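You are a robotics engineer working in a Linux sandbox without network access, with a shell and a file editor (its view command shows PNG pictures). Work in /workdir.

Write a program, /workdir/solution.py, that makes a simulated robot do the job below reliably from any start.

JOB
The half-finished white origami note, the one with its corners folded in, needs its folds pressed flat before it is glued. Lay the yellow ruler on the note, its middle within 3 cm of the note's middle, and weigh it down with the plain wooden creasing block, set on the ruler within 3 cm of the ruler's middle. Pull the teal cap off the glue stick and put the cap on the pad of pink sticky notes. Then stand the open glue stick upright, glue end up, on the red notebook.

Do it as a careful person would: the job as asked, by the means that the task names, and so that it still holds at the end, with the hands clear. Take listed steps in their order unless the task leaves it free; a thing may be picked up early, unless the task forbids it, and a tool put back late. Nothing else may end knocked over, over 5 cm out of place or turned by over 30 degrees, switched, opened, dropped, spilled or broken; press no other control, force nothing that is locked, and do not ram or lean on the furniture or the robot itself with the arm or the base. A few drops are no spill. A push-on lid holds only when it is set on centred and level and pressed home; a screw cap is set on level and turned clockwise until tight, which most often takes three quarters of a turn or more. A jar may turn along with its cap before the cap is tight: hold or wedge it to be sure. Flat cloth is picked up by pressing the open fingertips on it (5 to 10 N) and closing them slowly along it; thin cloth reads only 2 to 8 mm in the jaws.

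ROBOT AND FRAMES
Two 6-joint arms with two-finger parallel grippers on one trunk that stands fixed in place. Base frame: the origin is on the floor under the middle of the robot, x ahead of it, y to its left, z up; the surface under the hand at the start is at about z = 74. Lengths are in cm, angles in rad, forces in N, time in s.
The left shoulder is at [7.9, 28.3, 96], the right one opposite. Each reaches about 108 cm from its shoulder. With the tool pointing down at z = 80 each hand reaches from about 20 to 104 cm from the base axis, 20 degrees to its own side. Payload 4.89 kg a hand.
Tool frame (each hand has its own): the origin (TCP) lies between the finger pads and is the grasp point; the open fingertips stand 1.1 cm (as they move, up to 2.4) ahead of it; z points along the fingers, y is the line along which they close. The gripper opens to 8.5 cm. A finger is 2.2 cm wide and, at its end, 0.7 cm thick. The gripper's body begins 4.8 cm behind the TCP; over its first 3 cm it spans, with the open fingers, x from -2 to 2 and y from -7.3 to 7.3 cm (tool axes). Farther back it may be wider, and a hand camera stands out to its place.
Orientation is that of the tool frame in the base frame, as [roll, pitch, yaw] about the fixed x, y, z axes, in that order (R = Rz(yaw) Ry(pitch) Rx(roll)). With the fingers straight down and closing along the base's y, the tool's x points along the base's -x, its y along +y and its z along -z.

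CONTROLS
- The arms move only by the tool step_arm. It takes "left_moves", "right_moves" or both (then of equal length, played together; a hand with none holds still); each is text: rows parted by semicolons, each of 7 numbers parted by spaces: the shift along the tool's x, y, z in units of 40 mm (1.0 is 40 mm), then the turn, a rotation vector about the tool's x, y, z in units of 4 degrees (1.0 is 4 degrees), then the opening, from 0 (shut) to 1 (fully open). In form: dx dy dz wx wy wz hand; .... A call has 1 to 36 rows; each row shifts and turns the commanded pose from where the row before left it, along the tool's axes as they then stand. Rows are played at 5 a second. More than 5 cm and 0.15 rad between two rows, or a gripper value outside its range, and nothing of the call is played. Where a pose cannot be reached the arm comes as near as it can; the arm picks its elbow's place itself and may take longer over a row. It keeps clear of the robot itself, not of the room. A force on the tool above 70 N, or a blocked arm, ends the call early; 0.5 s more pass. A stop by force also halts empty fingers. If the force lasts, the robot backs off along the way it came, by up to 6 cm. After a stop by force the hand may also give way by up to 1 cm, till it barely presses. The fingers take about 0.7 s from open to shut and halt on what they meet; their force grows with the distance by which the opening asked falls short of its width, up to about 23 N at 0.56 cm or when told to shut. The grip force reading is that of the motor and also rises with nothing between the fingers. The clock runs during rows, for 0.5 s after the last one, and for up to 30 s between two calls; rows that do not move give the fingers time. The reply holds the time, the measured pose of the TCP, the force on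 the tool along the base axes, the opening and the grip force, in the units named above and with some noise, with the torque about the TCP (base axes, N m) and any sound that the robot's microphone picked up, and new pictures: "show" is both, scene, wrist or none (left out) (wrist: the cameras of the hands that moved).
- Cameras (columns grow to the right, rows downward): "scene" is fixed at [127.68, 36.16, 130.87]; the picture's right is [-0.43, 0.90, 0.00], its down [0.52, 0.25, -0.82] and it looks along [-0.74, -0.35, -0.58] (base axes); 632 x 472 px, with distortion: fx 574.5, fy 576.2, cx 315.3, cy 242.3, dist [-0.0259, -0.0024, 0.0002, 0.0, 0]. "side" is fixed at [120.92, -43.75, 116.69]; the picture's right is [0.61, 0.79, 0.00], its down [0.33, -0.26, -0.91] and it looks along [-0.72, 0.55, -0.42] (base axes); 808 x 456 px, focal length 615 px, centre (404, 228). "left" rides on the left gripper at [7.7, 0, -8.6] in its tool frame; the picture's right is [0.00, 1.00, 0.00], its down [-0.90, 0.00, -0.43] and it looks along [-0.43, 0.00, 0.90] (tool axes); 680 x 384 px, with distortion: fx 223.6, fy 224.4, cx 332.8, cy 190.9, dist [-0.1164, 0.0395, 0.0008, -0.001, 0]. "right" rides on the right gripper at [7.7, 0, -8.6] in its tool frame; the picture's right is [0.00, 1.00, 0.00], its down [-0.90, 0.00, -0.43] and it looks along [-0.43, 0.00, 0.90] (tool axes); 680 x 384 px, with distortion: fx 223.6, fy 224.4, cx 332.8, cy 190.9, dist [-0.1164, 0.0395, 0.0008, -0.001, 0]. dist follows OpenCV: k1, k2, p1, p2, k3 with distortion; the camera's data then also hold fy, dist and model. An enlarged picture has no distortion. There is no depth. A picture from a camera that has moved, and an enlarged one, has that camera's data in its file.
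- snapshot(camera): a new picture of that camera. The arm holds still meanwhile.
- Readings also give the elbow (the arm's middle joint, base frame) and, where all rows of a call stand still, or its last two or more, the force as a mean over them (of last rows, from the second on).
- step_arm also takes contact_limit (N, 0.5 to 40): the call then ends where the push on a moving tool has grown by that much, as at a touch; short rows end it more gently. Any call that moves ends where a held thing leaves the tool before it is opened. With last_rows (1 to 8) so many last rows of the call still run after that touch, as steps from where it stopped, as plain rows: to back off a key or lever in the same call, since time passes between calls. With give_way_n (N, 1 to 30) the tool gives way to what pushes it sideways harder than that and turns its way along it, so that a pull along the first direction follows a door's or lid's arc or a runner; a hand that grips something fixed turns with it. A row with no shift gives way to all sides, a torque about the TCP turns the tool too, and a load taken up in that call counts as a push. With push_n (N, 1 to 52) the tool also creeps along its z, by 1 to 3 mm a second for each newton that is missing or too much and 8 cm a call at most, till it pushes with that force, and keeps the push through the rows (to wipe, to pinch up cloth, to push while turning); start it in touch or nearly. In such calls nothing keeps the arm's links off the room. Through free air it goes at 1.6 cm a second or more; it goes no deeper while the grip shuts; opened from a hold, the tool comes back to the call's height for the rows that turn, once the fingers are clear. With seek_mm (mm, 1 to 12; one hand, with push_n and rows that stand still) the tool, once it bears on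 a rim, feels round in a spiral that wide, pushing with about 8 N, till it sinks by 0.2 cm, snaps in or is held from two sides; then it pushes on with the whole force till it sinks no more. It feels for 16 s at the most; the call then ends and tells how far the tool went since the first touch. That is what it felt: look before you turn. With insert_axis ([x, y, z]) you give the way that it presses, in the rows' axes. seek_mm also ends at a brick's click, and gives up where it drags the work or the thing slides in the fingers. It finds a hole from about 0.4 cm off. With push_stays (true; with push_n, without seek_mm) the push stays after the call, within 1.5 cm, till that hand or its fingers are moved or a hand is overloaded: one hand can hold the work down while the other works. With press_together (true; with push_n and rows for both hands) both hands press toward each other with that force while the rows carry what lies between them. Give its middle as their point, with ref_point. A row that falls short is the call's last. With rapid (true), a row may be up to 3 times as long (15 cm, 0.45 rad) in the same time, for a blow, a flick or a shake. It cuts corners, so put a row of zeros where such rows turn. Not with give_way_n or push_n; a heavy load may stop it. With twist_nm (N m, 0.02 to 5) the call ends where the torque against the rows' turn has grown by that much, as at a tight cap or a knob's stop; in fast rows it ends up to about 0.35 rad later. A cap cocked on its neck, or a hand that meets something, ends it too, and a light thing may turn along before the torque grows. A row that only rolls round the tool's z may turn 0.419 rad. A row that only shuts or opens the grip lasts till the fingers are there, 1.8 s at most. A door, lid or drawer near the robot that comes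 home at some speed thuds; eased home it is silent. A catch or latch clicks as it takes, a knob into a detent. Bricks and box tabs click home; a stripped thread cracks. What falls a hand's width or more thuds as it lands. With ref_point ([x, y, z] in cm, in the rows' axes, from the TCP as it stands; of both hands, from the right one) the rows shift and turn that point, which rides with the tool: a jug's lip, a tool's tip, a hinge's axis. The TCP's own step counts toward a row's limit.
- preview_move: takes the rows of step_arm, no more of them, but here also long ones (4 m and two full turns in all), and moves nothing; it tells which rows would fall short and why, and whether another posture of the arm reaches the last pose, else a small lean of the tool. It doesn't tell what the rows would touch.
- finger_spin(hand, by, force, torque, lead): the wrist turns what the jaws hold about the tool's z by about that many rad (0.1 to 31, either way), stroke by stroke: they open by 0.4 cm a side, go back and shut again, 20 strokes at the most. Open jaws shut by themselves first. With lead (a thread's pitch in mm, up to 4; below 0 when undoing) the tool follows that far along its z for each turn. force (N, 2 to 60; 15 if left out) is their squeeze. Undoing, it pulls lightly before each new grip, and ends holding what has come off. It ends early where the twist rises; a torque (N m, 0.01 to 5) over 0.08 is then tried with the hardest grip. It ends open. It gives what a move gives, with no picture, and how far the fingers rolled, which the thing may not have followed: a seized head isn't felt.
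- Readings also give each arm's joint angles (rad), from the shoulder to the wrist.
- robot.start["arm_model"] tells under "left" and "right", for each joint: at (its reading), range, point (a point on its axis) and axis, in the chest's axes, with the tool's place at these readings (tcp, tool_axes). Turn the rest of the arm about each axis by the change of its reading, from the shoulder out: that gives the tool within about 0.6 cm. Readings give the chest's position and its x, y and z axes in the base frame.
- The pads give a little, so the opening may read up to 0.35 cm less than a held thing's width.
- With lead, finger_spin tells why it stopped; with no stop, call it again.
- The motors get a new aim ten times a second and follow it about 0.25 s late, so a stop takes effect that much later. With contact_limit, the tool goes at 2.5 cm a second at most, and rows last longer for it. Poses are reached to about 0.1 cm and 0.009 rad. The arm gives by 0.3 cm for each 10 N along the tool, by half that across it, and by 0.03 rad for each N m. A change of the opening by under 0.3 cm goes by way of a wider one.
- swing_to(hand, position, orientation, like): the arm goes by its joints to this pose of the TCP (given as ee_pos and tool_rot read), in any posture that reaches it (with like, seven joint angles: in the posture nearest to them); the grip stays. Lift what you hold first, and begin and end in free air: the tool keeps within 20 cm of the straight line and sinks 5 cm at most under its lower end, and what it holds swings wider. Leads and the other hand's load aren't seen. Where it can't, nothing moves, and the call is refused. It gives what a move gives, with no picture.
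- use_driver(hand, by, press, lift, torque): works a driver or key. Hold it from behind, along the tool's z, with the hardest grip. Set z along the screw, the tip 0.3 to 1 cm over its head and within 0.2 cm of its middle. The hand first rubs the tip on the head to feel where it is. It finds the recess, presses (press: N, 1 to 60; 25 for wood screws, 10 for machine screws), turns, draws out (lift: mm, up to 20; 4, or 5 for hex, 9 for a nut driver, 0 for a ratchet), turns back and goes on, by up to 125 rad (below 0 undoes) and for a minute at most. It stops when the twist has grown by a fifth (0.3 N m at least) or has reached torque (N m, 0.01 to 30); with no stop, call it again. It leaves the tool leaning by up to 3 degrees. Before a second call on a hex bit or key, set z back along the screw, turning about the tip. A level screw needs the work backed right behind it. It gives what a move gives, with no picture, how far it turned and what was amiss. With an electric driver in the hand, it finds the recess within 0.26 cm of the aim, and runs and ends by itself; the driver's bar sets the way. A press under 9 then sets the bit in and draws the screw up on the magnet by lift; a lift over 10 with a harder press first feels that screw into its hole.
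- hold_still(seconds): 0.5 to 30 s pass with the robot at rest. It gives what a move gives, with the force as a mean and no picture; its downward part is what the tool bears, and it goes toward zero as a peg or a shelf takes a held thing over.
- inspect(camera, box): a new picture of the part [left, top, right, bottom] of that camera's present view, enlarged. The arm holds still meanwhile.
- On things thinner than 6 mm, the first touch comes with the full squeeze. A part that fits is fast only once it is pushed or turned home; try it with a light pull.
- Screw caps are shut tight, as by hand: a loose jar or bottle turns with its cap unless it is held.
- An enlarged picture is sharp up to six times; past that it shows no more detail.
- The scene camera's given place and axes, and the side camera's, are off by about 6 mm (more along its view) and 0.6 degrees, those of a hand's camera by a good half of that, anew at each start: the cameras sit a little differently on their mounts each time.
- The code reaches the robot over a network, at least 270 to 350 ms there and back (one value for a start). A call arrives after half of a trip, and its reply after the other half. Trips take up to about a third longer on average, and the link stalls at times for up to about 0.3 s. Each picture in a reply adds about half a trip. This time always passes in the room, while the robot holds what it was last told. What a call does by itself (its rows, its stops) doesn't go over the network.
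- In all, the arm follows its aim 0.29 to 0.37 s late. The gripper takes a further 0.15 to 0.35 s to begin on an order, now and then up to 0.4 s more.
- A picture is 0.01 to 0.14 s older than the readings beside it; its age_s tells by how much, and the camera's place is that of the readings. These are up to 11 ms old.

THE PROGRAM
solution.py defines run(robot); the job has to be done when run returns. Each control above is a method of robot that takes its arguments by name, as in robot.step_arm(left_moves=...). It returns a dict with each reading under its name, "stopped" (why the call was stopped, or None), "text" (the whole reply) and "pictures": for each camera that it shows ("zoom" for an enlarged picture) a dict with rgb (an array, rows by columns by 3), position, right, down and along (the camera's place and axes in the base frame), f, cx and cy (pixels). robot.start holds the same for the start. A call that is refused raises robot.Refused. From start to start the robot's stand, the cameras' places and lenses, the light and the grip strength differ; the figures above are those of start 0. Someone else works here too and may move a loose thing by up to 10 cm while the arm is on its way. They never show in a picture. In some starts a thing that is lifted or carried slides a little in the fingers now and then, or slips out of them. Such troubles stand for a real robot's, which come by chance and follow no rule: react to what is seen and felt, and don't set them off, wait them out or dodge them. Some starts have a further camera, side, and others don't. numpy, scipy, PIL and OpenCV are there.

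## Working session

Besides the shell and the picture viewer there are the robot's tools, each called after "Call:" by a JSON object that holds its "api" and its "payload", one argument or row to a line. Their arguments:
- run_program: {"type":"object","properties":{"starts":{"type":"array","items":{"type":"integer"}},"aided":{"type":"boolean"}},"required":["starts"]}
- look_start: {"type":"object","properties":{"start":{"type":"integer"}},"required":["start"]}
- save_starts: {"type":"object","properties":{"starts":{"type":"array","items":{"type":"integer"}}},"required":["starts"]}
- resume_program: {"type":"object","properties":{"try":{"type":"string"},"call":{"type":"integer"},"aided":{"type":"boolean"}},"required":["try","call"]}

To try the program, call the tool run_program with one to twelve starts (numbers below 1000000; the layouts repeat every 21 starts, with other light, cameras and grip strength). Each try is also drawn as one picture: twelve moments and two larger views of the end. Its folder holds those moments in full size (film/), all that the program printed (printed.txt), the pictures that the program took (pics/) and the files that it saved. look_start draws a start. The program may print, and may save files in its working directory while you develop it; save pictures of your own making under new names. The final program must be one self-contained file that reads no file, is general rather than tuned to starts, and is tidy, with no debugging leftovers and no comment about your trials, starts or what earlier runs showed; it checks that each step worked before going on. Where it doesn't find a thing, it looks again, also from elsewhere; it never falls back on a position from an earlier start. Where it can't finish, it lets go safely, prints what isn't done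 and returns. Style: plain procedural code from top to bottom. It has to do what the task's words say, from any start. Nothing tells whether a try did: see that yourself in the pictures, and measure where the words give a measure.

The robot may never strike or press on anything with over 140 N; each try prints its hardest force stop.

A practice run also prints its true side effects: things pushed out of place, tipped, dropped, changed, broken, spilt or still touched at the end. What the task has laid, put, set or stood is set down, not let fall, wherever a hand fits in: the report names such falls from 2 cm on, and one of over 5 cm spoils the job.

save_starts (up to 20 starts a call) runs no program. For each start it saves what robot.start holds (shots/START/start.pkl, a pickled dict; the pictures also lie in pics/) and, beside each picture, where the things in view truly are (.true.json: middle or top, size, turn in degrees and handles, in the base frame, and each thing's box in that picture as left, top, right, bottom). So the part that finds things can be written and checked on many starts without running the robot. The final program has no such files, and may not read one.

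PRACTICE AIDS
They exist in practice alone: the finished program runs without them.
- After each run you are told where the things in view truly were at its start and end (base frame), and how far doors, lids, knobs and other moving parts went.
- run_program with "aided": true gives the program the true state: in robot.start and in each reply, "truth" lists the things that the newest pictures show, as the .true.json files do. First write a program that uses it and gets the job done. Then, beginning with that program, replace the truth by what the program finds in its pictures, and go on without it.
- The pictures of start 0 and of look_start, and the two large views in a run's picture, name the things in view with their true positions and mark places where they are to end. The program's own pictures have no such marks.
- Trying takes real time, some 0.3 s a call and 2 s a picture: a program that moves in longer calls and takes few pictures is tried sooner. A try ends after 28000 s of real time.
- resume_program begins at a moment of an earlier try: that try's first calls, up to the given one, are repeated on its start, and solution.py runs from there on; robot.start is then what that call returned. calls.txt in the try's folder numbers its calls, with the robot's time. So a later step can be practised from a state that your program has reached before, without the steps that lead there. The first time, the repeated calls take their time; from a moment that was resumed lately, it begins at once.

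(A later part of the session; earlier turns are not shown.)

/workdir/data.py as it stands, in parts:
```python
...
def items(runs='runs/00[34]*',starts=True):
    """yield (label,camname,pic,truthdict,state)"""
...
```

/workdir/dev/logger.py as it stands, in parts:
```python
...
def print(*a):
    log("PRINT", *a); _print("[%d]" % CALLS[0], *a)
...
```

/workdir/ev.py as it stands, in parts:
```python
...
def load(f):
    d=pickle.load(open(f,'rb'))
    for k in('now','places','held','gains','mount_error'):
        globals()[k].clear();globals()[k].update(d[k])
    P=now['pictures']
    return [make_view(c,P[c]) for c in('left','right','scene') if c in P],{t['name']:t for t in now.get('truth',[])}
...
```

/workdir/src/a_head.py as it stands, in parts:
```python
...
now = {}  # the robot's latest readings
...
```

View /workdir/v.png

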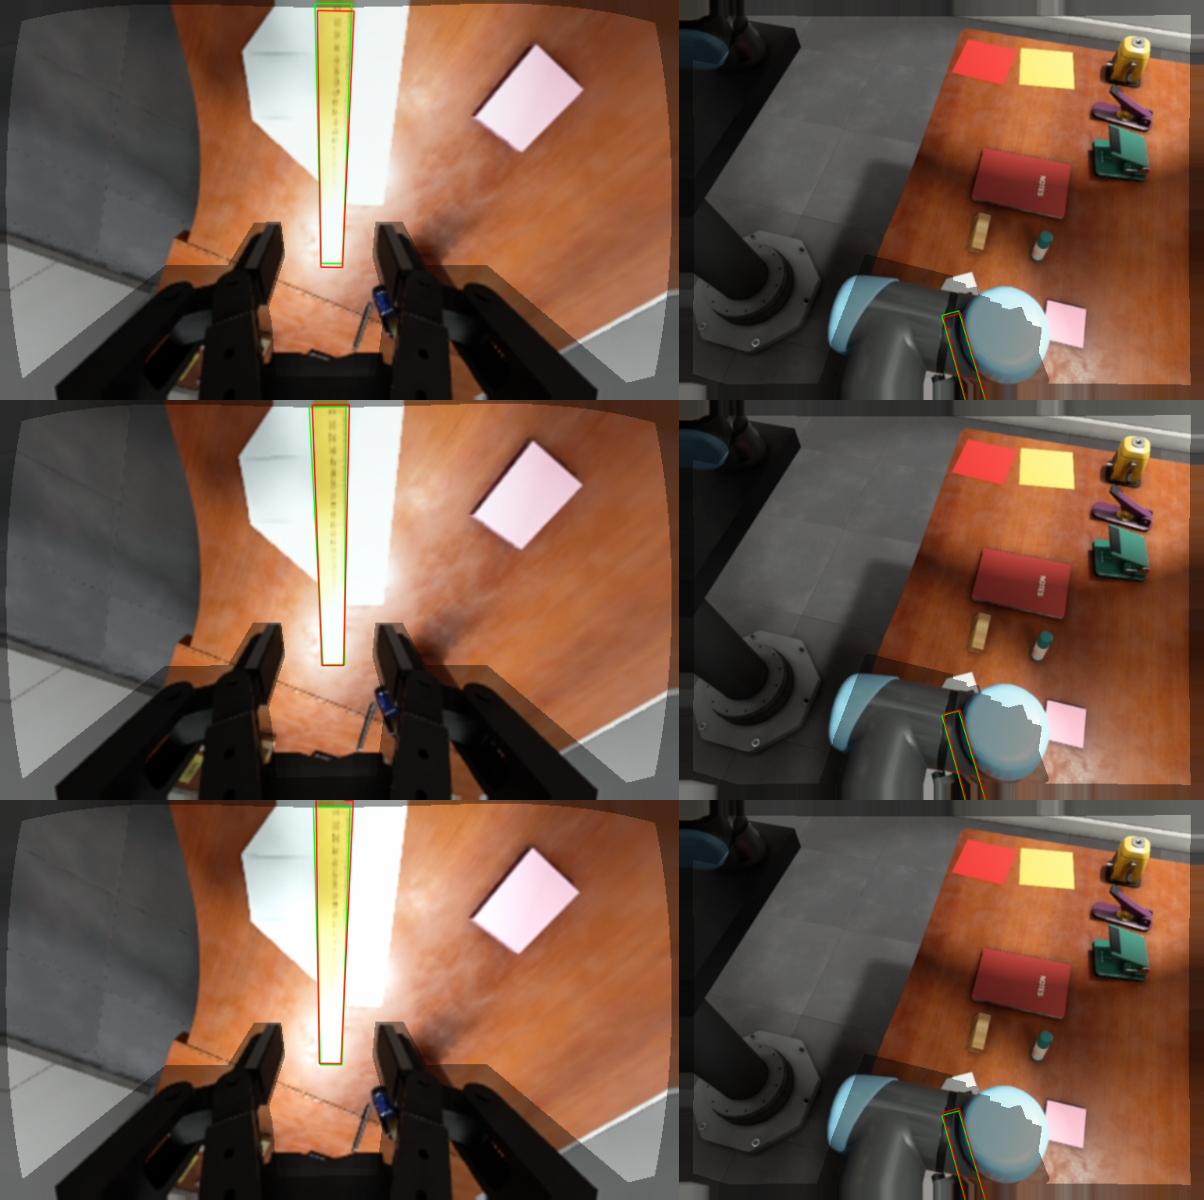

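Call:
{"api": "run_program", "payload": {
  "starts": [5,8,4,0,14],
  "aided": true
}}

```text
start 5: the program ran to its end; ended at 738 s after 232 calls; force stops 0; side effects: none; picture: runs/007_start5/film.png
truly, at the start (base frame, cm): ruler middle [65.5, 23.9, 74.1], turned -90.0 degrees; folded note middle [82.1, -17.0, 74.4]; creasing block middle [80.0, 7.0, 75.2], turned -90.0 degrees; glue stick middle [93.0, 5.0, 78.5], turned -90.0 degrees; notebook middle [87.0, 23.0, 74.6], turned -90.0 degrees; glue stick cap middle [93.0, 5.0, 82.2], turned -90.0 degrees
truly, at the end (base frame, cm): ruler middle [81.9, -17.4, 74.2], turned -60.0 degrees; folded note middle [82.0, -17.0, 74.1]; creasing block middle [81.3, -17.6, 75.6], turned -61.0 degrees; glue stick middle [86.9, 22.3, 79.8], turned -119.0 degrees; notebook middle [87.0, 23.0, 74.6], turned -90.0 degrees; glue stick cap middle [99.8, -8.2, 76.5], turned 170.0 degrees; sticky notes middle [100.0, -8.0, 74.5], turned -90.0 degrees; pencil middle [107.9, -31.1, 82.7], turned -89.0 degrees; colored pencil middle [107.9, -31.9, 82.6], turned -90.0 degrees; colored pencil middle [107.9, -32.7, 82.7], turned -91.0 degrees; pencil pot middle [106.0, -31.9, 78.8], turned -90.0 degrees; hole punch lever middle [109.8, 35.0, 79.5], turned to -0.0 degrees (shut 0.0, open 27.0)
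truly, parts that move: hole punch lever turns from 0 (shut) to 27 (open) degrees: -0 at the start, -0 to -0 on the way, -0 at the end; crayon case lid turns from 0 (shut) to 115 (open) degrees: -0 at the start, -0 to -0 on the way, -0 at the end; embosser lever turns from 0 (shut) to 18 (open) degrees: -0 at the start, -0 to -0 on the way, -0 at the end; pencil sharpener crank turns from 0 (shut) to 360 (open) degrees: 0 at the start, 0 to 0 on the way, 0 at the end
[16] Trouble: the ruler has been moved
[43] Trouble: the ruler has been moved
[54] Trouble: the right arm was stopped: stopped in row 1 (right hand): the arm was blocked (hand on the other arm); the commanded pose is now the measured one
[85] Trouble: the ruler has been moved
[133] Trouble: the fingers met something beside the block
[232] All done.

start 8: the program ran to its end; ended at 644 s after 177 calls; force stops 0; side effects: none; picture: runs/007_start8/film.png
truly, at the start (base frame, cm): ruler middle [65.5, 23.9, 74.1], turned -90.0 degrees; folded note middle [82.1, -17.0, 74.4]; creasing block middle [80.0, 7.0, 75.2], turned -90.0 degrees; glue stick middle [93.0, 5.0, 78.5], turned -90.0 degrees; notebook middle [87.0, 23.0, 74.6], turned -90.0 degrees; glue stick cap middle [93.0, 5.0, 82.2], turned -90.0 degrees; origami square middle [70.5, 62.0, 74.0]; sticky notes middle [100.0, -8.0, 74.5], turned -90.0 degrees
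truly, at the end (base frame, cm): ruler middle [81.8, -17.2, 74.2], turned -60.0 degrees; folded note middle [82.1, -17.1, 74.1]; creasing block middle [81.4, -17.2, 75.6], turned -59.0 degrees; glue stick middle [86.7, 22.5, 79.8], turned -120.0 degrees; notebook middle [87.0, 23.0, 74.6], turned -90.0 degrees; glue stick cap middle [100.7, -7.7, 76.5], turned 157.0 degrees; sticky notes middle [100.0, -8.0, 74.5], turned -90.0 degrees; pencil middle [107.9, -31.1, 82.7], turned -89.0 degrees; colored pencil middle [107.9, -32.7, 82.7], turned -91.0 degrees; pencil pot middle [106.0, -31.9, 78.8], turned -90.0 degrees; hole punch lever middle [109.8, 35.0, 79.5], turned to -0.0 degrees (shut 0.0, open 27.0)
truly, parts that move: hole punch lever turns from 0 (shut) to 27 (open) degrees: -0 at the start, -0 to -0 on the way, -0 at the end; crayon case lid turns from 0 (shut) to 115 (open) degrees: -0 at the start, -0 to -0 on the way, -0 at the end; embosser lever turns from 0 (shut) to 18 (open) degrees: -0 at the start, -0 to -0 on the way, -0 at the end; pencil sharpener crank turns from 0 (shut) to 360 (open) degrees: 0 at the start, 0 to 0 on the way, 0 at the end
[19] Trouble: the ruler slipped from the fingers
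[36] Trouble: the ruler has been moved
[53] Trouble: the ruler has been moved
[177] All done.

start 4: the program ran to its end; ended at 510 s after 138 calls; force stops 0; side effects: none; picture: runs/007_start4/film.png
truly, at the start (base frame, cm): ruler middle [65.5, 18.9, 74.1], turned -90.0 degrees; folded note middle [82.1, -22.0, 74.4]; creasing block middle [80.0, 2.0, 75.2], turned -90.0 degrees; glue stick middle [93.0, 0.0, 78.5], turned -90.0 degrees; notebook middle [87.0, 18.0, 74.6], turned -90.0 degrees
truly, at the end (base frame, cm): ruler middle [81.6, -21.7, 74.2], turned -59.0 degrees; folded note middle [82.1, -22.1, 74.1]; creasing block middle [81.2, -21.8, 75.6], turned -59.0 degrees; glue stick middle [86.7, 17.6, 79.8], turned -121.0 degrees; notebook middle [87.0, 18.0, 74.6], turned -90.0 degrees; glue stick cap middle [99.8, -13.2, 76.5], turned 169.0 degrees; sticky notes middle [100.0, -13.0, 74.5], turned -90.0 degrees; pencil middle [107.9, -36.1, 82.7], turned -89.0 degrees; origami square middle [70.5, 57.0, 74.0]; colored pencil middle [107.9, -36.9, 82.6], turned -90.0 degrees; hole punch lever middle [109.8, 30.0, 79.5], turned to -0.0 degrees (shut 0.0, open 27.0); colored pencil middle [107.9, -37.7, 82.7], turned -91.0 degrees; pencil pot middle [106.0, -36.9, 78.8], turned -90.0 degrees; hole punch middle [108.7, 29.9, 76.2], turned -84.0 degrees
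truly, parts that move: hole punch lever turns from 0 (shut) to 27 (open) degrees: -0 at the start, -0 to -0 on the way, -0 at the end; crayon case lid turns from 0 (shut) to 115 (open) degrees: -0 at the start, -0 to -0 on the way, -0 at the end; embosser lever turns from 0 (shut) to 18 (open) degrees: -0 at the start, -0 to -0 on the way, -0 at the end; pencil sharpener crank turns from 0 (shut) to 360 (open) degrees: 0 at the start, 0 to 0 on the way, 0 at the end
[16] Trouble: the fingers missed the ruler
[138] All done.

start 0: the program ran to its end; ended at 508 s after 141 calls; force stops 0; side effects: none; picture: runs/007_start0/film.png
truly, at the start (base frame, cm): ruler middle [60.5, 18.9, 74.1], turned -90.0 degrees; folded note middle [77.1, -22.0, 74.4]; creasing block middle [75.0, 2.0, 75.2], turned -90.0 degrees; glue stick middle [88.0, 0.0, 78.5], turned -90.0 degrees; notebook middle [82.0, 18.0, 74.6], turned -90.0 degrees; glue stick cap middle [88.0, 0.0, 82.2], turned -90.0 degrees; origami square middle [65.5, 57.0, 74.0]; origami square middle [83.0, 58.5, 74.0]; sticky notes middle [95.0, -13.0, 74.5], turned -90.0 degrees; hole punch lever middle [104.8, 30.0, 79.5], turned to -0.0 degrees (shut 0.0, open 27.0); pencil middle [102.9, -36.1, 82.7], turned -89.0 degrees; embosser lever middle [104.4, 44.4, 78.8], turned to -0.0 degrees (shut 0.0, open 18.0); colored pencil middle [102.9, -36.9, 82.6], turned -90.0 degrees; colored pencil middle [102.9, -37.7, 82.7], turned -91.0 degrees; pencil pot middle [101.0, -36.9, 78.8], turned -90.0 degrees; hole punch middle [103.7, 29.9, 76.2], turned -84.0 degrees
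truly, at the end (base frame, cm): ruler middle [76.7, -21.9, 74.2], turned -59.0 degrees; folded note middle [77.1, -22.0, 74.1]; creasing block middle [76.2, -22.1, 75.5], turned -60.0 degrees; glue stick middle [81.9, 18.0, 79.8], turned -89.0 degrees; notebook middle [82.0, 18.0, 74.6], turned -90.0 degrees; glue stick cap middle [94.8, -13.0, 76.5], turned -160.0 degrees; sticky notes middle [95.0, -13.0, 74.5], turned -90.0 degrees; hole punch lever middle [104.8, 30.0, 79.5], turned to -0.0 degrees (shut 0.0, open 27.0); pencil middle [102.9, -36.1, 82.7], turned -89.0 degrees; colored pencil middle [102.9, -37.7, 82.7], turned -91.0 degrees; pencil pot middle [101.0, -36.9, 78.8], turned -90.0 degrees; hole punch middle [103.7, 29.9, 76.2], turned -84.0 degrees; embosser lever middle [104.4, 44.4, 78.8], turned to -0.0 degrees (shut 0.0, open 18.0); origami square middle [65.5, 57.0, 74.0]; origami square middle [83.0, 58.5, 74.0]; star embosser middle [104.0, 44.5, 75.7], turned -98.0 degrees
truly, parts that move: hole punch lever turns from 0 (shut) to 27 (open) degrees: -0 at the start, -0 to -0 on the way, -0 at the end; embosser lever turns from 0 (shut) to 18 (open) degrees: -0 at the start, -0 to -0 on the way, -0 at the end; crayon case lid turns from 0 (shut) to 115 (open) degrees: -0 at the start, -0 to -0 on the way, -0 at the end; pencil sharpener crank turns from 0 (shut) to 360 (open) degrees: 0 at the start, 0 to 0 on the way, 0 at the end
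[17] Trouble: the ruler has been moved
[35] Trouble: the ruler has been moved
[141] All done.

start 14: the program ran to its end; ended at 573 s after 167 calls; force stops 0; side effects: creasing block tipped; picture: runs/007_start14/film.png
truly, at the start (base frame, cm): ruler middle [65.5, 23.9, 74.1], turned -90.0 degrees; folded note middle [82.1, -17.0, 74.4]; creasing block middle [80.0, 7.0, 75.2], turned -90.0 degrees; glue stick middle [93.0, 5.0, 78.5], turned -90.0 degrees; notebook middle [87.0, 23.0, 74.6], turned -90.0 degrees; origami square middle [70.5, 62.0, 74.0]
truly, at the end (base frame, cm): ruler middle [81.8, -17.5, 74.2], turned -59.0 degrees; folded note middle [82.1, -17.0, 74.1]; creasing block middle [81.8, -17.9, 76.1], turned -59.0 degrees; glue stick middle [86.6, 22.3, 79.8], turned -124.0 degrees; notebook middle [87.0, 23.0, 74.6], turned -90.0 degrees; glue stick cap middle [100.3, -8.0, 76.5], turned 165.0 degrees; sticky notes middle [100.0, -8.0, 74.5], turned -90.0 degrees; pencil middle [107.9, -31.1, 82.7], turned -89.0 degrees; colored pencil middle [107.9, -31.9, 82.6], turned -90.0 degrees; colored pencil middle [107.9, -32.7, 82.7], turned -91.0 degrees; pencil pot middle [106.0, -31.9, 78.8], turned -90.0 degrees; hole punch lever middle [109.8, 35.0, 79.5], turned to -0.0 degrees (shut 0.0, open 27.0)
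truly, parts that move: hole punch lever turns from 0 (shut) to 27 (open) degrees: -0 at the start, -0 to -0 on the way, -0 at the end; crayon case lid turns from 0 (shut) to 115 (open) degrees: -0 at the start, -0 to -0 on the way, -0 at the end; embosser lever turns from 0 (shut) to 18 (open) degrees: -0 at the start, -0 to -0 on the way, -0 at the end; pencil sharpener crank turns from 0 (shut) to 360 (open) degrees: 0 at the start, 0 to 0 on the way, 0 at the end
[16] Trouble: the ruler has been moved
[64] Trouble: the block slipped from the fingers
[167] All done.
```

```bash
cd /workdir && for s in 5 8 4 0 14; do echo == $s; grep -B4 "PRINT Trouble" runs/007_start$s/log.txt | grep -v "^CALL" | cut -c1-150 | grep -E "DET|PRINT|^  [0-9]+ .*stopped"; done; sed -n '/^  4[3-9] /,/^  56 /p' runs/007_start5/log.txt | cut -c1-200 | head -40
```

```text
== 5
  14 t67.3 R13 [65.57 23.49 75.97 89.3  -0.17] w5.64 F[-0.3, 0.1, 0.0]  3 stopped in row 9 (right hand): the force on the tool changed by as muc
DET 16 ruler near [65.6  28.07] z74.0 yaw 90  right s0.90 b0.70 TRUE [65.5 23.9 74.1] yaw -90.0 tilt 0 err 4.17 2.5s
PRINT Trouble: the ruler has been moved
DET 43 ruler near [65.54 19.18] z74.0 yaw 89  right s0.90 b0.70 TRUE [65.5 23.9 74.1] yaw -90.0 tilt 0 err 4.72 2.3s
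PRINT Trouble: the ruler has been moved
  54 t165.5 R1 [ 64.86  22.94  93.63 -90.73   4.19] w8.50 F[0.7, 0.7, 0.3]   stopped in row 1 (right hand): the arm was blocked (hand on the other 
PRINT Trouble: the right arm was stopped: stopped in row 1 (right hand): the arm was blocked (hand on the other arm); the commanded pose is now the me
  83 t239.6 R13 [65.59 26.71 75.97 89.42  0.23] w5.65 F[-0.7, 0.1, 1.5]  3 stopped in row 10 (right hand): the force on the tool changed by as mu
DET 85 ruler near [65.58 26.22] z74.0 yaw 90  right s0.69 b0.92 TRUE [65.5 23.9 74.1] yaw -90.0 tilt 0 err 2.32 2.6s
PRINT Trouble: the ruler has been moved
DET 131 block near [80.31  7.02] z74.0 yaw 90  right s0.78 b0.58 TRUE [80.   7.  75.2] yaw -90.0 tilt 0 err 0.31 0.5s
  133 t396.0 R10 [80.62  7.02 77.66 89.82 -0.11] w7.06 F[0.5, 0.0, 0.0]  5 stopped in row 10 (right hand): the force on the tool changed by as mu
PRINT Trouble: the fingers met something beside the block
== 8
  19 t80.2 R30 [70.13 11.94 79.73 98.81 -0.  ] w0.00 F[0.1, -1.5, -0.4]   stopped in row 11 (right hand): the held thing left the tool; the comm
PRINT Trouble: the ruler slipped from the fingers
  34 t140.4 R13 [68.3  16.47 75.98 95.43  0.11] w5.62 F[-0.6, -0.5, 0.7]  3 stopped in row 9 (right hand): the force on the tool changed by as muc
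DET 36 ruler near [68.06 20.09] z74.0 yaw 95  right s0.91 b0.71 TRUE [68.3 16.7 74.1] yaw -85.0 tilt 0 err 3.40 2.4s
PRINT Trouble: the ruler has been moved
  51 t205.3 R13 [ 68.44  16.83  75.99 -84.89   0.23] w5.63 F[0.9, -0.5, 0.0]  3 stopped in row 10 (right hand): the force on the tool changed by as mu
DET 53 ruler near [68.66 13.75] z74.0 yaw 95  right s0.90 b0.70 TRUE [68.3 16.7 74.1] yaw -85.0 tilt 0 err 2.97 2.6s
PRINT Trouble: the ruler has been moved
== 4
DET 15 ruler near [64.8  19.67] z74.0 yaw 90  right s0.74 b0.54 TRUE [64.7 10.  74.1] yaw -90.0 tilt 0 err 9.68 2.9s
PRINT Trouble: the fingers missed the ruler
== 0
  15 t67.0 R13 [60.6  18.26 75.97 89.99  0.11] w5.66 F[-0.6, -0.5, 0.7]  3 stopped in row 11 (right hand): the force on the tool changed by as mu
DET 17 ruler near [60.57 21.19] z74.0 yaw 90  right s0.88 b0.68 TRUE [60.5 18.9 74.1] yaw -90.0 tilt 0 err 2.29 2.5s
PRINT Trouble: the ruler has been moved
DET 35 ruler near [60.73 16.78] z74.0 yaw 90  right s0.87 b1.17 TRUE [60.5 18.9 74.1] yaw -90.0 tilt 0 err 2.13 2.3s
PRINT Trouble: the ruler has been moved
== 14
  14 t66.6 R13 [65.47 23.33 75.99 89.3   0.29] w5.64 F[0.2, -0.1, 0.7]  3 stopped in row 10 (right hand): the force on the tool changed by as mu
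DET 16 ruler near [65.6 26.7] z74.0 yaw 90  right s0.91 b0.71 TRUE [65.5 23.9 74.1] yaw -90.0 tilt 0 err 2.80 2.5s
PRINT Trouble: the ruler has been moved
  64 t226.1 R17 [80.24  6.62 79.87 90.51 -0.29] w0.00 F[0.1, -0.3, 0.7]   stopped in row 2 (right hand): the held thing left the tool; the comma
PRINT Trouble: the block slipped from the fingers
  43 t146.3 R1 [ 65.85  24.17  76.25 -90.39  -0.11] w5.66 F[-0.2, 0.5, 1.0] both  
DET 43 ruler near [65.54 19.18] z74.0 yaw 89  right s0.90 b0.70 TRUE [65.5 23.9 74.1] yaw -90.0 tilt 0 err 4.72 2.3s
PRINT Trouble: the ruler has been moved
CALL let_go
CALL release left
CALL release right
  44 t151.8 R8 [ 65.91  24.18  85.38 -90.39  -0.17] w5.66 F[-0.7, 0.1, -0.8]   
CALL survey
  45 t153.6 L7 [ 67.68  35.58 101.71   0.02  -0.06] w8.51 F[-0.4, 0.0, -0.3]    left hand out of reach, approached as far as the arm can: row 4 (row 4: the arm would meet the other arm; short by 0.3 c
  46 t154.9 L3 [ 67.68  35.6  101.72   0.02   0.  ] w8.51 F[-0.3, 0.2, -0.1]    left hand out of reach, approached as far as the arm can: row 1 (row 1: the arm would meet the other arm; short by 3.9 c
  47 t156.1 L3 [ 67.68  35.6  101.72   0.02   0.  ] w8.51 F[0.0, 0.2, -0.2]    left hand out of reach, approached as far as the arm can: row 1 (row 1: the arm would meet the other arm; short by 3.7 cm
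  48 t157.3 L3 [ 67.68  35.6  101.72   0.02   0.  ] w8.51 F[0.5, 0.2, 0.1]    left hand out of reach, approached as far as the arm can: row 1 (row 1: the arm would meet the other arm; short by 4.0 cm 
  49 t158.5 L3 [ 67.68  35.6  101.72   0.02   0.  ] w8.51 F[-0.6, 0.2, -0.2]    left hand out of reach, approached as far as the arm can: row 1 (row 1: the arm would meet the other arm; short by 3.9 c
  50 t159.7 L3 [ 67.68  35.6  101.72   0.02   0.  ] w8.51 F[0.2, -0.3, -0.1]    left hand out of reach, approached as far as the arm can: row 1 (row 1: the arm would meet the other arm; short by 3.8 c
  51 t160.9 L3 [ 67.68  35.6  101.72   0.02   0.  ] w8.51 F[-0.1, 0.2, 0.2]    left hand out of reach, approached as far as the arm can: row 1 (row 1: the arm would meet the other arm; short by 3.9 cm
  52 t162.1 L3 [ 67.68  35.6  101.72   0.02   0.  ] w8.51 F[0.3, 0.1, -0.5]    left hand out of reach, approached as far as the arm can: row 1 (row 1: the arm would meet the other arm; short by 3.9 cm
  53 t163.7 R3 [ 65.1   23.57  92.99 -91.27   3.1 ] w8.50 F[10.2, 10.5, -30.3]   
  54 t165.5 R1 [ 64.86  22.94  93.63 -90.73   4.19] w8.50 F[0.7, 0.7, 0.3]   stopped in row 1 (right hand): the arm was blocked (hand on the other 
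PRINT Trouble: the right arm was stopped: stopped in row 1 (right hand): the arm was blocked (hand on the other arm); the commanded pose is now the measured one
CALL let_go
CALL release left
CALL release right
CALL survey
  55 t166.7 L3 [ 68.14  34.98 103.5   -0.1    0.12] w8.47 F[8.9, 10.5, 4.1]    left hand out of reach, approached as far as the arm can: row 1 (row 1: the arm would meet the other arm; short by 3.3 cm
  56 t167.9 L3 [ 68.16  35.04 103.55   0.01   0.17] w8.47 F[10.5, 11.5, 5.2]    left hand out of reach, approached as far as the arm can: row 1 (row 1: the arm would meet the other arm; short by 3.6 c
```

```bash
cd /workdir && sed -n '/^  5[0-9] /,/^  9[0-9] /p' runs/007_start14/log.txt | cut -c1-170 | grep -vE "DET [0-9]+ (note|notebook|pad|capped)" | head -70
```

```text
  50 t175.7 R10 [ 80.08 -11.98 101.97  -0.21   0.29] w8.52 F[0.2, -0.6, 0.8]   
  51 t176.8 L1 [ 73.92  25.9  102.04   0.03   0.  ] w8.54 F[0.1, 0.5, -0.2] R1 [ 80.08 -12.   101.97  -0.32   0.29] w8.52 F[-0.3, 1.0, 0.3] both  
DET 51 ruler near [ 81.66 -17.69] z74.2 yaw 121  left s0.84 b1.44 TRUE [ 81.8 -17.6  74.2] yaw -59.0 tilt 0 err 0.17 3.4s
DET 51 block near [79.89  6.84] z74.0 yaw 88  right s0.70 b1.36 TRUE [80.   7.  75.2] yaw -90.0 tilt 0 err 0.20 1.0s
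CALL take right block
  52 t197.8 L7 [ 60.1   48.16 101.91   0.03   0.11] w8.54 F[-0.4, -0.3, -0.4]   
  53 t199.5 R2 [ 80.09 -12.   101.97  -0.32   0.29] w7.02 F[-0.3, 0.4, -0.4]   
  54 t203.5 R15 [79.77  6.75 95.01 88.5  -0.4 ] w7.02 F[-0.7, 0.2, 0.0]   
  55 t204.6 R1 [79.87  6.93 91.64 88.39  0.4 ] w7.02 F[0.3, 0.4, -0.4]   
  56 t205.7 R1 [79.85  6.93 91.67 88.39  0.4 ] w7.02 F[-0.3, -0.3, -0.6] both  
DET 56 block near [80.12  6.81] z74.0 yaw 90  right s0.86 b1.03 TRUE [80.   7.  75.2] yaw -90.0 tilt 0 err 0.23 0.8s
  57 t208.5 R2 [80.15  6.76 85.63 90.1  -0.23] w7.02 F[-0.4, -0.3, -0.2]   
  58 t209.7 R1 [80.15  6.77 85.64 89.99 -0.23] w7.02 F[0.5, 0.7, -0.1] both  
DET 58 block near [80.2   7.05] z74.0 yaw 90  right s0.81 b1.00 TRUE [80.   7.  75.2] yaw -90.0 tilt 0 err 0.21 0.6s
  59 t212.0 R1 [80.22  7.05 85.65 90.5   0.23] w7.02 F[0.0, -0.9, 0.9]   
  60 t216.6 R10 [80.23  7.01 76.62 89.93  0.17] w7.02 F[0.3, 0.6, -0.1]  5 
  61 t217.7 R1 [80.23  7.01 76.65 89.93  0.17] w7.02 F[0.0, 0.0, 1.0] both  
DET 61 block near [80.14  7.61] z74.0 yaw 90  right s0.71 b0.93 TRUE [80.   7.  75.2] yaw -90.0 tilt 0 err 0.63 0.8s
  62 t222.7 R6 [80.23  7.04 76.68 89.93  0.17] w3.28 F[0.9, -0.5, 2.0]   
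CALL carry right (np.float64(1.7743273119703216), array([ 81.66, -17.69,  77.23, 120.65,   0.  ]))
  63 t224.9 R5 [80.2   7.01 79.9  89.93  0.17] w3.16 F[-0.5, 0.1, 0.0]   
  64 t226.1 R17 [80.24  6.62 79.87 90.51 -0.29] w0.00 F[0.1, -0.3, 0.7]   stopped in row 2 (right hand): the held thing left the tool; the comma
PRINT Trouble: the block slipped from the fingers
CALL let_go
CALL release left
  65 t227.6 R3 [80.23  6.72 79.87 90.51 -0.29] w0.00 F[0.1, 0.4, -0.8]   
CALL release right
  66 t230.1 R8 [80.24  6.77 88.79 90.5  -0.17] w0.00 F[0.6, -0.2, 0.0]   
CALL survey
  67 t232.6 L7 [ 73.96  25.97 101.94   0.03  -0.11] w8.54 F[0.0, 0.3, -0.4]   
  68 t234.0 R2 [80.27  6.69 95.06 90.5  -0.29] w8.49 F[0.6, -0.5, -0.8]   
  69 t238.3 R16 [ 79.97 -12.   101.89  -0.09   0.  ] w8.49 F[-0.2, -0.9, -0.2]   
  70 t239.4 L1 [ 73.95  25.97 101.95   0.03   0.  ] w8.54 F[0.3, -0.8, -0.3] R1 [ 79.97 -11.98 101.87  -0.02  -0.  ] w8.49 F[-0.1, -0.3, 0.1] both  
DET 70 ruler near [ 81.69 -17.71] z74.2 yaw 121  left s0.85 b1.44 TRUE [ 81.8 -17.6  74.2] yaw -59.0 tilt 0 err 0.16 3.0s
DET 70 block near [82.26  7.17] z74.0 yaw 87  right s0.54 b0.98 TRUE [82.9  7.  75.7] yaw -94.0 tilt 90 err 0.67 1.1s
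CALL take right block
  71 t257.3 L7 [ 60.03  48.02 102.09  -0.03   0.11] w8.54 F[-0.3, 0.5, -0.8]   
  72 t259.0 R2 [ 79.98 -11.94 101.87  -0.02  -0.  ] w7.00 F[0.7, -0.6, 0.5]   
  73 t262.8 R15 [81.8   5.15 95.66 78.47  0.11] w7.00 F[-0.4, 0.2, 0.2]    right hand out of reach, approached as far as the arm can: row 14 (row 14: joint 3 at its end (
  74 t263.9 R2 [81.77  5.57 95.45 80.42  0.29] w7.00 F[0.0, -0.1, 0.1]    right hand out of reach, approached as far as the arm can: row 1 (row 1: joint 3 at its end (1 i
  75 t265.1 R2 [81.74  5.81 95.33 82.08  0.4 ] w7.00 F[0.6, -0.3, -1.0]    right hand out of reach, approached as far as the arm can: row 1 (row 1: joint 3 at its end (1 
  76 t266.2 R1 [81.69  5.98 95.22 82.88  0.4 ] w7.00 F[0.4, 0.6, 0.1]    right hand out of reach, approached as far as the arm can: row 1 (row 1: joint 3 at its end (1 is
  77 t267.3 R1 [81.97  6.75 92.42 85.97  0.4 ] w7.00 F[-0.2, 0.0, -0.4]    right hand out of reach, approached as far as the arm can: row 1 (row 1: joint 3 at its end (1 
  78 t268.4 R1 [82.07  6.85 92.08 86.49  0.52] w7.00 F[-0.3, 0.7, 0.0]    right hand out of reach, approached as far as the arm can: row 1 (row 1: joint 3 at its end (1 i
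  79 t269.5 R1 [81.99  6.94 91.97 87.01  0.29] w7.00 F[-0.2, -0.3, -0.7]    right hand out of reach, approached as far as the arm can: row 1 (row 1: joint 3 at its end (1
  80 t270.7 R1 [81.99  6.93 91.74 87.01  0.23] w7.00 F[-0.7, -0.7, -0.2]    right hand out of reach, approached as far as the arm can: row 1 (row 1: joint 3 at its end (1
  81 t271.8 R1 [82.    6.93 91.73 87.01  0.23] w7.00 F[0.4, -0.1, 0.6] both  
DET 81 block near [83.25  7.03] z74.0 yaw 85  right s0.73 b0.95 TRUE [82.9  7.  75.7] yaw -94.0 tilt 90 err 0.35 0.9s
  82 t274.7 R2 [83.21  7.06 85.69 85.29  0.11] w7.00 F[-0.1, 0.6, 0.2]   
  83 t275.8 R1 [83.21  7.03 85.63 85.29  0.11] w7.00 F[-0.6, -0.1, -1.4] both  
DET 83 block near [83.24  7.15] z74.0 yaw 85  right s0.75 b0.97 TRUE [82.9  7.  75.7] yaw -94.0 tilt 90 err 0.37 0.7s
  84 t281.7 R9 [83.3   7.19 76.71 84.77  0.11] w7.00 F[0.4, 0.3, 0.1]  5 
  85 t282.8 R1 [83.3   7.19 76.72 84.77  0.11] w7.00 F[0.8, -0.4, -0.1] both  
DET 85 block near [83.25  7.66] z74.0 yaw 85  right s0.68 b0.90 TRUE [82.9  7.  75.7] yaw -94.0 tilt 90 err 0.74 0.7s
  86 t286.8 R6 [83.3   7.19 76.72 84.77  0.11] w2.41 F[0.0, 0.5, 0.2]   
CALL carry right (np.float64(1.9004138236884922), array([ 81.67, -17.67,  77.27, 120.56,   0.  ]))
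  87 t289.0 R5 [83.3   7.18 80.02 84.77  0.11] w2.41 F[0.4, 0.2, 0.1]   
  88 t293.4 R17 [ 81.72 -17.69  80.   120.7   -0.11] w2.41 F[0.4, -0.4, -0.6]   
  89 t294.5 R1 [ 81.72 -17.69  79.99 120.7   -0.11] w2.41 F[0.2, 0.0, -0.6] both  
DET 89 ruler near [ 81.76 -17.43] z74.2 yaw 120  right s0.71 b0.51 TRUE [ 81.8 -17.6  74.2] yaw -59.0 tilt 0 err 0.18 2.1s
CALL lower right
  90 t300.9 R36 [ 81.67 -17.68  77.08 120.7    0.  ] w2.41 F[-0.6, 0.2, -0.7]  3 stopped in row 14 (right hand): the force on the tool changed by as mu
```

```bash
cd /workdir && for r in 005_start14 006_start6; do echo == $r; grep -B5 -A14 "block slipped" runs/$r/log.txt | cut -c1-140 | grep -E "^  [0-9]+ .*R[0-9]|DET [0-9]+ block|PRINT" | grep -v "w8.5"; done; echo == 4; sed -n '/^  9 /,/^  17 /p' runs/007_start4/log.txt | cut -c1-150; echo == 5; sed -n '/^  12[6-9] /,/^  134 /p' runs/007_start5/log.txt | cut -c1-150;  grep -h "^  73 " runs/007_start14/log.txt; grep -c "out of reach" runs/00[567]*/log.txt
```

```text
== 005_start14
DET 218 block near [80.19  6.68] z74.0 yaw 90  right s0.81 b1.10 TRUE [80.   7.  75.2] yaw -90.0 tilt 0 err 0.37 0.3s
  219 t635.7 R8 [80.28  6.65 76.97 89.93 -0.29] w7.03 F[0.9, -0.7, -0.3]  5 
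  220 t638.2 R6 [80.28  6.65 77.08 89.93 -0.29] w3.14 F[0.2, 0.1, 1.1]   
  221 t641.1 R5 [80.28  6.64 80.35 89.87 -0.  ] w0.00 F[-0.6, 0.2, 0.1]   stopped in row 5 (right hand): the held thing left the tool; the c
PRINT Trouble: the block slipped from the fingers
  222 t643.6 R8 [80.24  6.63 89.26 89.93 -0.23] w0.00 F[0.1, 0.7, -0.5]   
  224 t648.5 R2 [80.24  6.55 94.98 89.93 -0.11] w8.48 F[0.3, 0.8, 0.4]   
  225 t652.7 R16 [ 79.99 -11.98 102.17  -0.38   0.06] w8.48 F[1.1, 0.2, 0.3]   
DET 226 block near [79.13  6.75] z74.0 yaw 88  right s0.74 b1.45 TRUE [79.1  7.  75.2] yaw -92.0 tilt 0 err 0.25 0.4s
DET 255 block near [ 80.76 -16.67] z74.5 yaw 121  right s0.46 b0.81 TRUE [ 80.9 -16.9  75.6] yaw 121.0 tilt 0 err 0.27 0.5s
  256 t749.0 R7 [ 80.83 -16.64  77.64 -59.28   0.11] w7.02 F[0.7, 0.3, 0.1]  5 
  257 t751.5 R6 [ 80.83 -16.63  77.69 -59.28   0.11] w2.97 F[0.3, -0.1, 0.8]   
  258 t754.1 R4 [ 80.84 -16.64  80.34 -59.28   0.11] w0.00 F[-1.0, -0.5, 0.1]   stopped in row 4 (right hand): the held thing left the tool;
PRINT Trouble: the block slipped from the fingers
  259 t756.6 R8 [ 80.81 -16.63  89.37 -59.28   0.11] w0.00 F[0.1, 0.0, 0.3]   
DET 263 block near [ 80.67 -17.11] z74.5 yaw 120  right s0.42 b0.89 TRUE [ 81.3 -16.8  75.6] yaw 121.0 tilt 0 err 0.70 0.6s
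== 006_start6
  36 t147.1 R1 [75.19  2.19 86.09 90.62 -0.23] w7.07 F[-0.2, 0.1, -0.4]   
  37 t151.7 R9 [75.21  2.21 77.07 89.99 -0.17] w7.07 F[0.2, 0.2, 0.9]  5 
  38 t154.6 R6 [75.28  2.3  77.18 89.99  0.  ] w3.06 F[0.2, 0.9, 3.2]   
  39 t157.8 R5 [75.29  2.18 80.36 89.99  0.11] w0.02 F[-0.4, 0.6, -0.9]   stopped in row 5 (right hand): the held thing left the tool; the c
PRINT Trouble: the block slipped from the fingers
  40 t160.3 R8 [75.35  2.12 89.33 89.99  0.11] w0.02 F[0.9, -0.3, -0.2]   
DET 44 block near [75.1   2.27] z74.0 yaw 81  right s0.69 b1.24 TRUE [75.   2.1 75.2] yaw -100.0 tilt 0 err 0.20 0.5s
  52 t205.4 R10 [75.26  2.41 77.18 80.19 -0.11] w7.05 F[0.6, -0.4, 0.0]  5 
  53 t208.8 R6 [75.27  2.4  77.23 80.19 -0.11] w3.05 F[-0.1, -0.3, 2.3]   
  54 t211.1 R5 [75.31  2.41 80.44 80.19 -0.11] w3.05 F[0.0, 0.4, -0.3]   
  55 t213.4 R16 [75.4  -5.38 80.34 93.88  0.11] w0.01 F[-0.6, -1.2, 0.2]   stopped in row 8 (right hand): the held thing left the tool; the 
PRINT Trouble: the block slipped from the fingers
  56 t216.0 R8 [75.37 -5.38 89.35 93.83  0.11] w0.01 F[0.3, -0.1, -0.2]   
DET 60 block near [75.61  0.59] z74.0 yaw 84  right s0.69 b1.28 TRUE [75.6  0.6 75.2] yaw -96.0 tilt 0 err 0.01 0.5s
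== 4
  9 t49.9 R1 [65.34 18.8  91.41 90.33 -0.  ] w5.62 F[0.3, 0.4, -0.1] both  
DET 9 ruler near [65.6  18.42] z74.0 yaw 90  right s0.92 b1.28 TRUE [65.5 18.9 74.1] yaw -90.0 tilt 0 err 0.49 2.3s
  10 t54.2 R2 [65.6  18.51 85.31 89.36  0.11] w5.62 F[-0.6, 0.6, 0.2]   
  11 t55.3 R1 [65.59 18.52 85.31 89.36  0.23] w5.62 F[0.3, -0.3, 0.7] both  
DET 11 ruler near [65.55 18.48] z74.0 yaw 90  right s0.92 b1.26 TRUE [65.5 18.9 74.1] yaw -90.0 tilt 0 err 0.42 2.9s
  12 t62.9 R9 [65.66 18.38 77.26 89.41 -0.11] w5.62 F[0.0, 0.4, 0.2]  5 
  13 t65.6 R13 [65.64 18.49 75.99 89.93 -0.11] w5.62 F[-0.3, -0.1, 1.5]  3 stopped in row 9 (right hand): the force on the tool changed by as muc
  14 t66.7 R1 [65.63 18.51 76.28 89.93 -0.11] w5.62 F[-0.5, -0.1, -0.5]   
  15 t67.8 R1 [65.63 18.5  76.27 89.93 -0.11] w5.62 F[-0.1, -0.8, -0.2] both  
DET 15 ruler near [64.8  19.67] z74.0 yaw 90  right s0.74 b0.54 TRUE [64.7 10.  74.1] yaw -90.0 tilt 0 err 9.68 2.9s
  16 t75.3 R6 [65.65 18.49 76.64 89.82  0.11] w0.01 F[-1.6, 0.4, 6.7]   
PRINT Trouble: the fingers missed the ruler
CALL let_go
CALL release left
  17 t76.8 R3 [65.66 18.49 76.64 89.82 -0.  ] w0.01 F[0.7, 0.3, 7.6]   
== 5
  126 t378.9 R2 [ 79.99 -11.77 101.66  -0.09   0.29] w7.06 F[-0.1, 0.0, -0.2]   
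  127 t383.1 R16 [79.92  6.92 94.94 89.7  -0.17] w7.06 F[0.2, -0.2, 0.2]   
  128 t384.3 R1 [79.81  6.97 91.93 90.22  0.4 ] w7.06 F[-0.1, -0.4, -0.1]   
  129 t385.5 R1 [79.82  6.97 91.9  90.22  0.4 ] w7.06 F[0.2, 0.2, -0.4] both  
DET 129 block near [80.48  6.75] z74.0 yaw 95  right s0.77 b1.01 TRUE [80.   7.  75.2] yaw -90.0 tilt 0 err 0.54 0.5s
  130 t387.9 R2 [80.54  6.8  85.7  95.49 -0.11] w7.06 F[-0.5, -1.0, 0.4]   
  131 t389.1 R1 [80.52  6.81 85.69 95.49 -0.11] w7.06 F[0.9, -0.3, 0.7] both  
DET 131 block near [80.31  7.02] z74.0 yaw 90  right s0.78 b0.58 TRUE [80.   7.  75.2] yaw -90.0 tilt 0 err 0.31 0.5s
  132 t391.5 R1 [80.26  7.05 85.69 89.82 -0.11] w7.06 F[0.0, 0.2, 0.3]   
  133 t396.0 R10 [80.62  7.02 77.66 89.82 -0.11] w7.06 F[0.5, 0.0, 0.0]  5 stopped in row 10 (right hand): the force on the tool changed by as mu
PRINT Trouble: the fingers met something beside the block
CALL let_go
CALL release left
CALL release right
  134 t398.6 R8 [80.28  6.94 86.67 89.82 -0.  ] w7.06 F[-0.1, -0.1, 0.2]   
  73 t262.8 R15 [81.8   5.15 95.66 78.47  0.11] w7.00 F[-0.4, 0.2, 0.2]    right hand out of reach, approached as far as the arm can: row 14 (row 14: joint 3 at its end (1 is at the shoulder); short by 0.8 cm and 0.052 rad)
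runs/005_start1/log.txt:0
runs/005_start14/log.txt:0
runs/005_start3/log.txt:0
runs/006_start10/log.txt:0
runs/006_start11/log.txt:0
runs/006_start13/log.txt:0
runs/006_start15/log.txt:0
runs/006_start16/log.txt:0
runs/006_start17/log.txt:0
runs/006_start19/log.txt:0
runs/006_start4/log.txt:0
runs/006_start5/log.txt:0
runs/006_start6/log.txt:0
runs/006_start7/log.txt:0
runs/006_start8/log.txt:0
runs/007_start0/log.txt:1
runs/007_start14/log.txt:16
runs/007_start4/log.txt:0
runs/007_start5/log.txt:43
runs/007_start8/log.txt:0
```

```bash
cd /workdir && python3 - <<'EOF'
import pickle,glob,numpy as np
np.set_printoptions(precision=2,suppress=True,linewidth=170)
for r in ('007_start14','007_start5'):
  for f in sorted(glob.glob('runs/%s/look*.pkl'%r)):
    n=int(f[-7:-4])
    if (r[-1]=='4' and 50<n<90) or (r[-1]=='5' and 124<n<150):
        d=pickle.load(open(f,'rb'))['now']; print(r,n,d['right_ee_pos'],d['right_joint angles'],d['right_elbow'])
print(np.array(d['arm_model']['right']['range']).T); print(np.array(d['arm_model']['right']['axis']))
EOF
grep -h "out of reach" runs/007_start0/log.txt runs/007_start14/log.txt | cut -c1-60,110-260 | head -20;  grep -h "out of reach" runs/007_start5/log.txt | cut -c1-5,60-200 | sed 's/short by.*//; s/.*hand out of reach, approached as far as the arm can//' | sort | uniq -c
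```

```text
007_start14 51 [80.08, -12.0, 101.97] [0.216, 0.766, 0.0, 0.819, 1.59, 1.571, 0.222] [34.75, -35.05, 126.61]
007_start14 56 [79.85, 6.93, 91.67] [0.431, 1.126, 0.0, 0.403, 1.531, 1.564, -1.112] [40.67, -25.19, 114.35]
007_start14 58 [80.15, 6.77, 85.64] [0.431, 1.145, 0.0, 0.524, 1.669, 1.574, -1.14] [40.96, -25.28, 113.84]
007_start14 61 [80.23, 7.01, 76.65] [0.431, 1.222, 0.0, 0.599, 1.822, 1.567, -1.138] [41.8, -24.41, 110.56]
007_start14 70 [79.97, -11.98, 101.87] [0.216, 0.768, 0.0, 0.817, 1.585, 1.571, 0.216] [34.73, -34.83, 126.79]
007_start14 81 [82.0, 6.93, 91.73] [0.422, 1.312, 0.0, 0.028, 1.346, 1.569, -1.094] [43.35, -24.48, 106.73]
007_start14 83 [83.21, 7.03, 85.63] [0.419, 1.367, 0.0, 0.072, 1.438, 1.569, -1.072] [43.96, -24.44, 104.6]
007_start14 85 [83.3, 7.19, 76.72] [0.419, 1.363, 0.0, 0.307, 1.672, 1.569, -1.061] [43.78, -24.71, 105.05]
007_start14 89 [81.72, -17.69, 79.99] [0.141, 0.909, 0.0, 1.136, 2.046, 1.573, -1.965] [39.02, -36.66, 121.91]
007_start5 129 [79.82, 6.97, 91.9] [0.433, 1.126, 0.0, 0.4, 1.527, 1.564, -1.141] [40.53, -25.48, 114.33]
007_start5 131 [80.52, 6.81, 85.69] [0.429, 1.166, 0.0, 0.478, 1.641, 1.573, -1.237] [41.27, -24.86, 112.8]
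007_start5 138 [79.81, -11.89, 101.86] [0.218, 0.764, 0.0, 0.82, 1.583, 1.569, 0.223] [34.61, -35.01, 126.71]
007_start5 143 [74.18, 5.78, 91.58] [0.449, 0.906, 0.0, 0.829, 1.737, 1.571, -1.028] [35.8, -26.89, 122.16]
007_start5 145 [75.19, 5.84, 85.86] [0.445, 0.974, 0.0, 0.848, 1.819, 1.571, -0.925] [37.37, -26.37, 120.06]
007_start5 148 [74.57, 6.11, 76.64] [0.452, 1.058, 0.0, 0.934, 1.986, 1.571, -1.028] [39.22, -25.31, 117.07]
[[-2.97 -1.66  0.    0.03 -1.15 -2.97 -3.05]
 [ 2.97  1.95  0.    2.86  4.76  2.97  3.05]]
[[ 0.    0.    1.  ]
 [-0.21  0.98  0.  ]
 [ 0.    0.    0.  ]
 [-0.21  0.98  0.  ]
 [ 0.21 -0.98  0.  ]
 [-0.98 -0.21  0.  ]
 [-0.    0.   -1.  ]]
  38 t145.3 R3 [ 60.82  19.79  94.4  -90.1    0.11] w8.52 F[ached as far as the arm can: row 3 (row 3: the arm would meet the other arm; short by 0.7 cm and 0.0 rad)
  18 t76.4 L7 [ 68.66  34.15 101.92   0.03  -0.11] w8.54 F[0ched as far as the arm can: row 5 (row 5: the arm would meet the other arm; short by 2.3 cm and 0.0 rad)
  19 t77.5 L3 [ 68.67  34.2  101.93   0.03   0.  ] w8.54 F[-ched as far as the arm can: row 1 (row 1: the arm would meet the other arm; short by 3.3 cm and 0.0 rad)
  20 t78.6 L3 [ 68.67  34.2  101.93   0.03   0.  ] w8.54 F[-hed as far as the arm can: row 1 (row 1: the arm would meet the other arm; short by 3.2 cm and 0.0 rad)
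  21 t79.8 L3 [ 68.67  34.2  101.93   0.03   0.  ] w8.54 F[1ed as far as the arm can: row 1 (row 1: the arm would meet the other arm; short by 3.3 cm and 0.0 rad)
  22 t80.9 L3 [ 68.67  34.2  101.93   0.03   0.  ] w8.54 F[0hed as far as the arm can: row 1 (row 1: the arm would meet the other arm; short by 3.3 cm and 0.0 rad)
  23 t82.0 L3 [ 68.67  34.2  101.93   0.03   0.  ] w8.54 F[0hed as far as the arm can: row 1 (row 1: the arm would meet the other arm; short by 3.3 cm and 0.0 rad)
  24 t83.1 L3 [ 68.7   34.1  101.92   0.03   0.  ] w8.54 F[-ached as far as the arm can: row 1 (row 1: the arm would meet the other arm; short by 3.1 cm and 0.0 rad)
  25 t84.2 L3 [ 68.7   34.11 101.92   0.03   0.  ] w8.54 F[0hed as far as the arm can: row 1 (row 1: the arm would meet the other arm; short by 3.3 cm and 0.0 rad)
  73 t262.8 R15 [81.8   5.15 95.66 78.47  0.11] w7.00 F[-0.4d as far as the arm can: row 14 (row 14: joint 3 at its end (1 is at the shoulder); short by 0.8 cm and 0.052 rad)
  74 t263.9 R2 [81.77  5.57 95.45 80.42  0.29] w7.00 F[0.0,  as far as the arm can: row 1 (row 1: joint 3 at its end (1 is at the shoulder); short by 0.7 cm and 0.035 rad)
  75 t265.1 R2 [81.74  5.81 95.33 82.08  0.4 ] w7.00 F[0.6, d as far as the arm can: row 1 (row 1: joint 3 at its end (1 is at the shoulder); short by 0.6 cm and 0.035 rad)
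  76 t266.2 R1 [81.69  5.98 95.22 82.88  0.4 ] w7.00 F[0.4, as far as the arm can: row 1 (row 1: joint 3 at its end (1 is at the shoulder); short by 1.3 cm and 0.07 rad)
  77 t267.3 R1 [81.97  6.75 92.42 85.97  0.4 ] w7.00 F[-0.2,d as far as the arm can: row 1 (row 1: joint 3 at its end (1 is at the shoulder); short by 1.0 cm and 0.017 rad)
  78 t268.4 R1 [82.07  6.85 92.08 86.49  0.52] w7.00 F[-0.3, as far as the arm can: row 1 (row 1: joint 3 at its end (1 is at the shoulder); short by 0.6 cm and 0.017 rad)
  79 t269.5 R1 [81.99  6.94 91.97 87.01  0.29] w7.00 F[-0.2,ed as far as the arm can: row 1 (row 1: joint 3 at its end (1 is at the shoulder); short by 0.4 cm and 0.017 rad)
  80 t270.7 R1 [81.99  6.93 91.74 87.01  0.23] w7.00 F[-0.7,ed as far as the arm can: row 1 (row 1: joint 3 at its end (1 is at the shoulder); short by 0.3 cm and 0.0 rad)
      8 : row 1 (row 1: joint 3 at its end (1 is at the shoulder); 
     29 : row 1 (row 1: the arm would meet the other arm; 
      1 : row 14 (row 14: joint 3 at its end (1 is at the shoulder); short 
      2 : row 2 (row 2: joint 3 at its end (1 is at the shoulder); 
      2 : row 4 (row 4: the arm would meet the other arm; 
      1 : row 5 (row 5: the arm would meet the other arm; 
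```

```bash
cd /workdir && python3 - <<'EOF'
import pickle,glob,numpy as np
for r,ns in (('007_start14',(4,51,61,70,89)),('007_start0',(4,))):
  for n in ns:
    d=pickle.load(open('runs/%s/look%03d.pkl'%(r,n),'rb'))['now']
    for t in d['truth']:
        if t['name'] in('folded note',) or (n==70 and 'block' in t['name']): print(r,n,{k:v for k,v in t.items() if 'box' not in k})
EOF
cat > /tmp/t.py <<'EOF'
import os,sys; os.chdir('/workdir'); sys.path.insert(0,'.')
from ev import *
ims=[]
for n in (58,83,89):
    V,T=load('runs/007_start14/look%03d.pkl'%n)
    v=V[0]; ims.append(cv2.resize(now['pictures']['right']['rgb'][:260,170:500,::-1],None,fx=1.3,fy=1.3,interpolation=cv2.INTER_CUBIC))
row=np.hstack(ims)
V,T=load('runs/007_start14/look051.pkl')
P=now['pictures']; print(P.keys())
a=cv2.resize(P['scene']['rgb'][230:400,130:330,::-1],(row.shape[1]//2,520),interpolation=cv2.INTER_CUBIC)
b=cv2.resize(P['right']['rgb'][0:300,200:560,::-1],(row.shape[1]-a.shape[1],520),interpolation=cv2.INTER_CUBIC)
cv2.imwrite('v.png',np.vstack([row,np.hstack([a,b])]))
EOF
python3 /tmp/t.py
```

```text
007_start14 4 {'name': 'folded note', 'centre': [82.1, -17.0, 74.4], 'corners': [[94.4, -26.0, 74.1], [80.3, -1.9, 74.1], [75.5, -4.7, 74.0], [75.0, -24.9, 74.1]], 'top_z': 76.1}
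007_start14 51 {'name': 'folded note', 'centre': [82.1, -17.0, 74.1], 'corners': [[94.4, -26.0, 74.2], [80.3, -1.9, 74.2], [75.5, -4.7, 74.0], [75.0, -24.9, 74.3]], 'top_z': 74.4}
007_start14 61 {'name': 'folded note', 'centre': [82.1, -17.0, 74.1], 'corners': [[94.4, -26.0, 74.2], [80.3, -1.9, 74.2], [75.5, -4.7, 74.0], [75.0, -24.9, 74.3]], 'top_z': 74.4}
007_start14 70 {'name': 'folded note', 'centre': [82.1, -17.0, 74.1], 'corners': [[94.4, -26.0, 74.2], [80.3, -1.9, 74.2], [75.5, -4.7, 74.0], [75.0, -24.9, 74.3]], 'top_z': 74.4}
007_start14 70 {'name': 'creasing block', 'centre': [82.9, 7.0, 75.7], 'size': [8.5, 3.4, 2.4], 'yaw': -94.0, 'tilt': 90, 'foot_top_z': [74.0, 77.4]}
007_start14 89 {'name': 'folded note', 'centre': [82.1, -17.0, 74.1], 'corners': [[94.4, -26.0, 74.2], [80.3, -1.9, 74.2], [75.5, -4.7, 74.0], [75.0, -24.9, 74.3]], 'top_z': 74.4}
007_start0 4 {'name': 'folded note', 'centre': [77.1, -22.0, 74.4], 'corners': [[89.4, -31.0, 74.1], [75.3, -6.9, 74.1], [70.5, -9.7, 74.0], [70.0, -29.9, 74.1]], 'top_z': 76.1}
dict_keys(['scene', 'right', 'left'])
```

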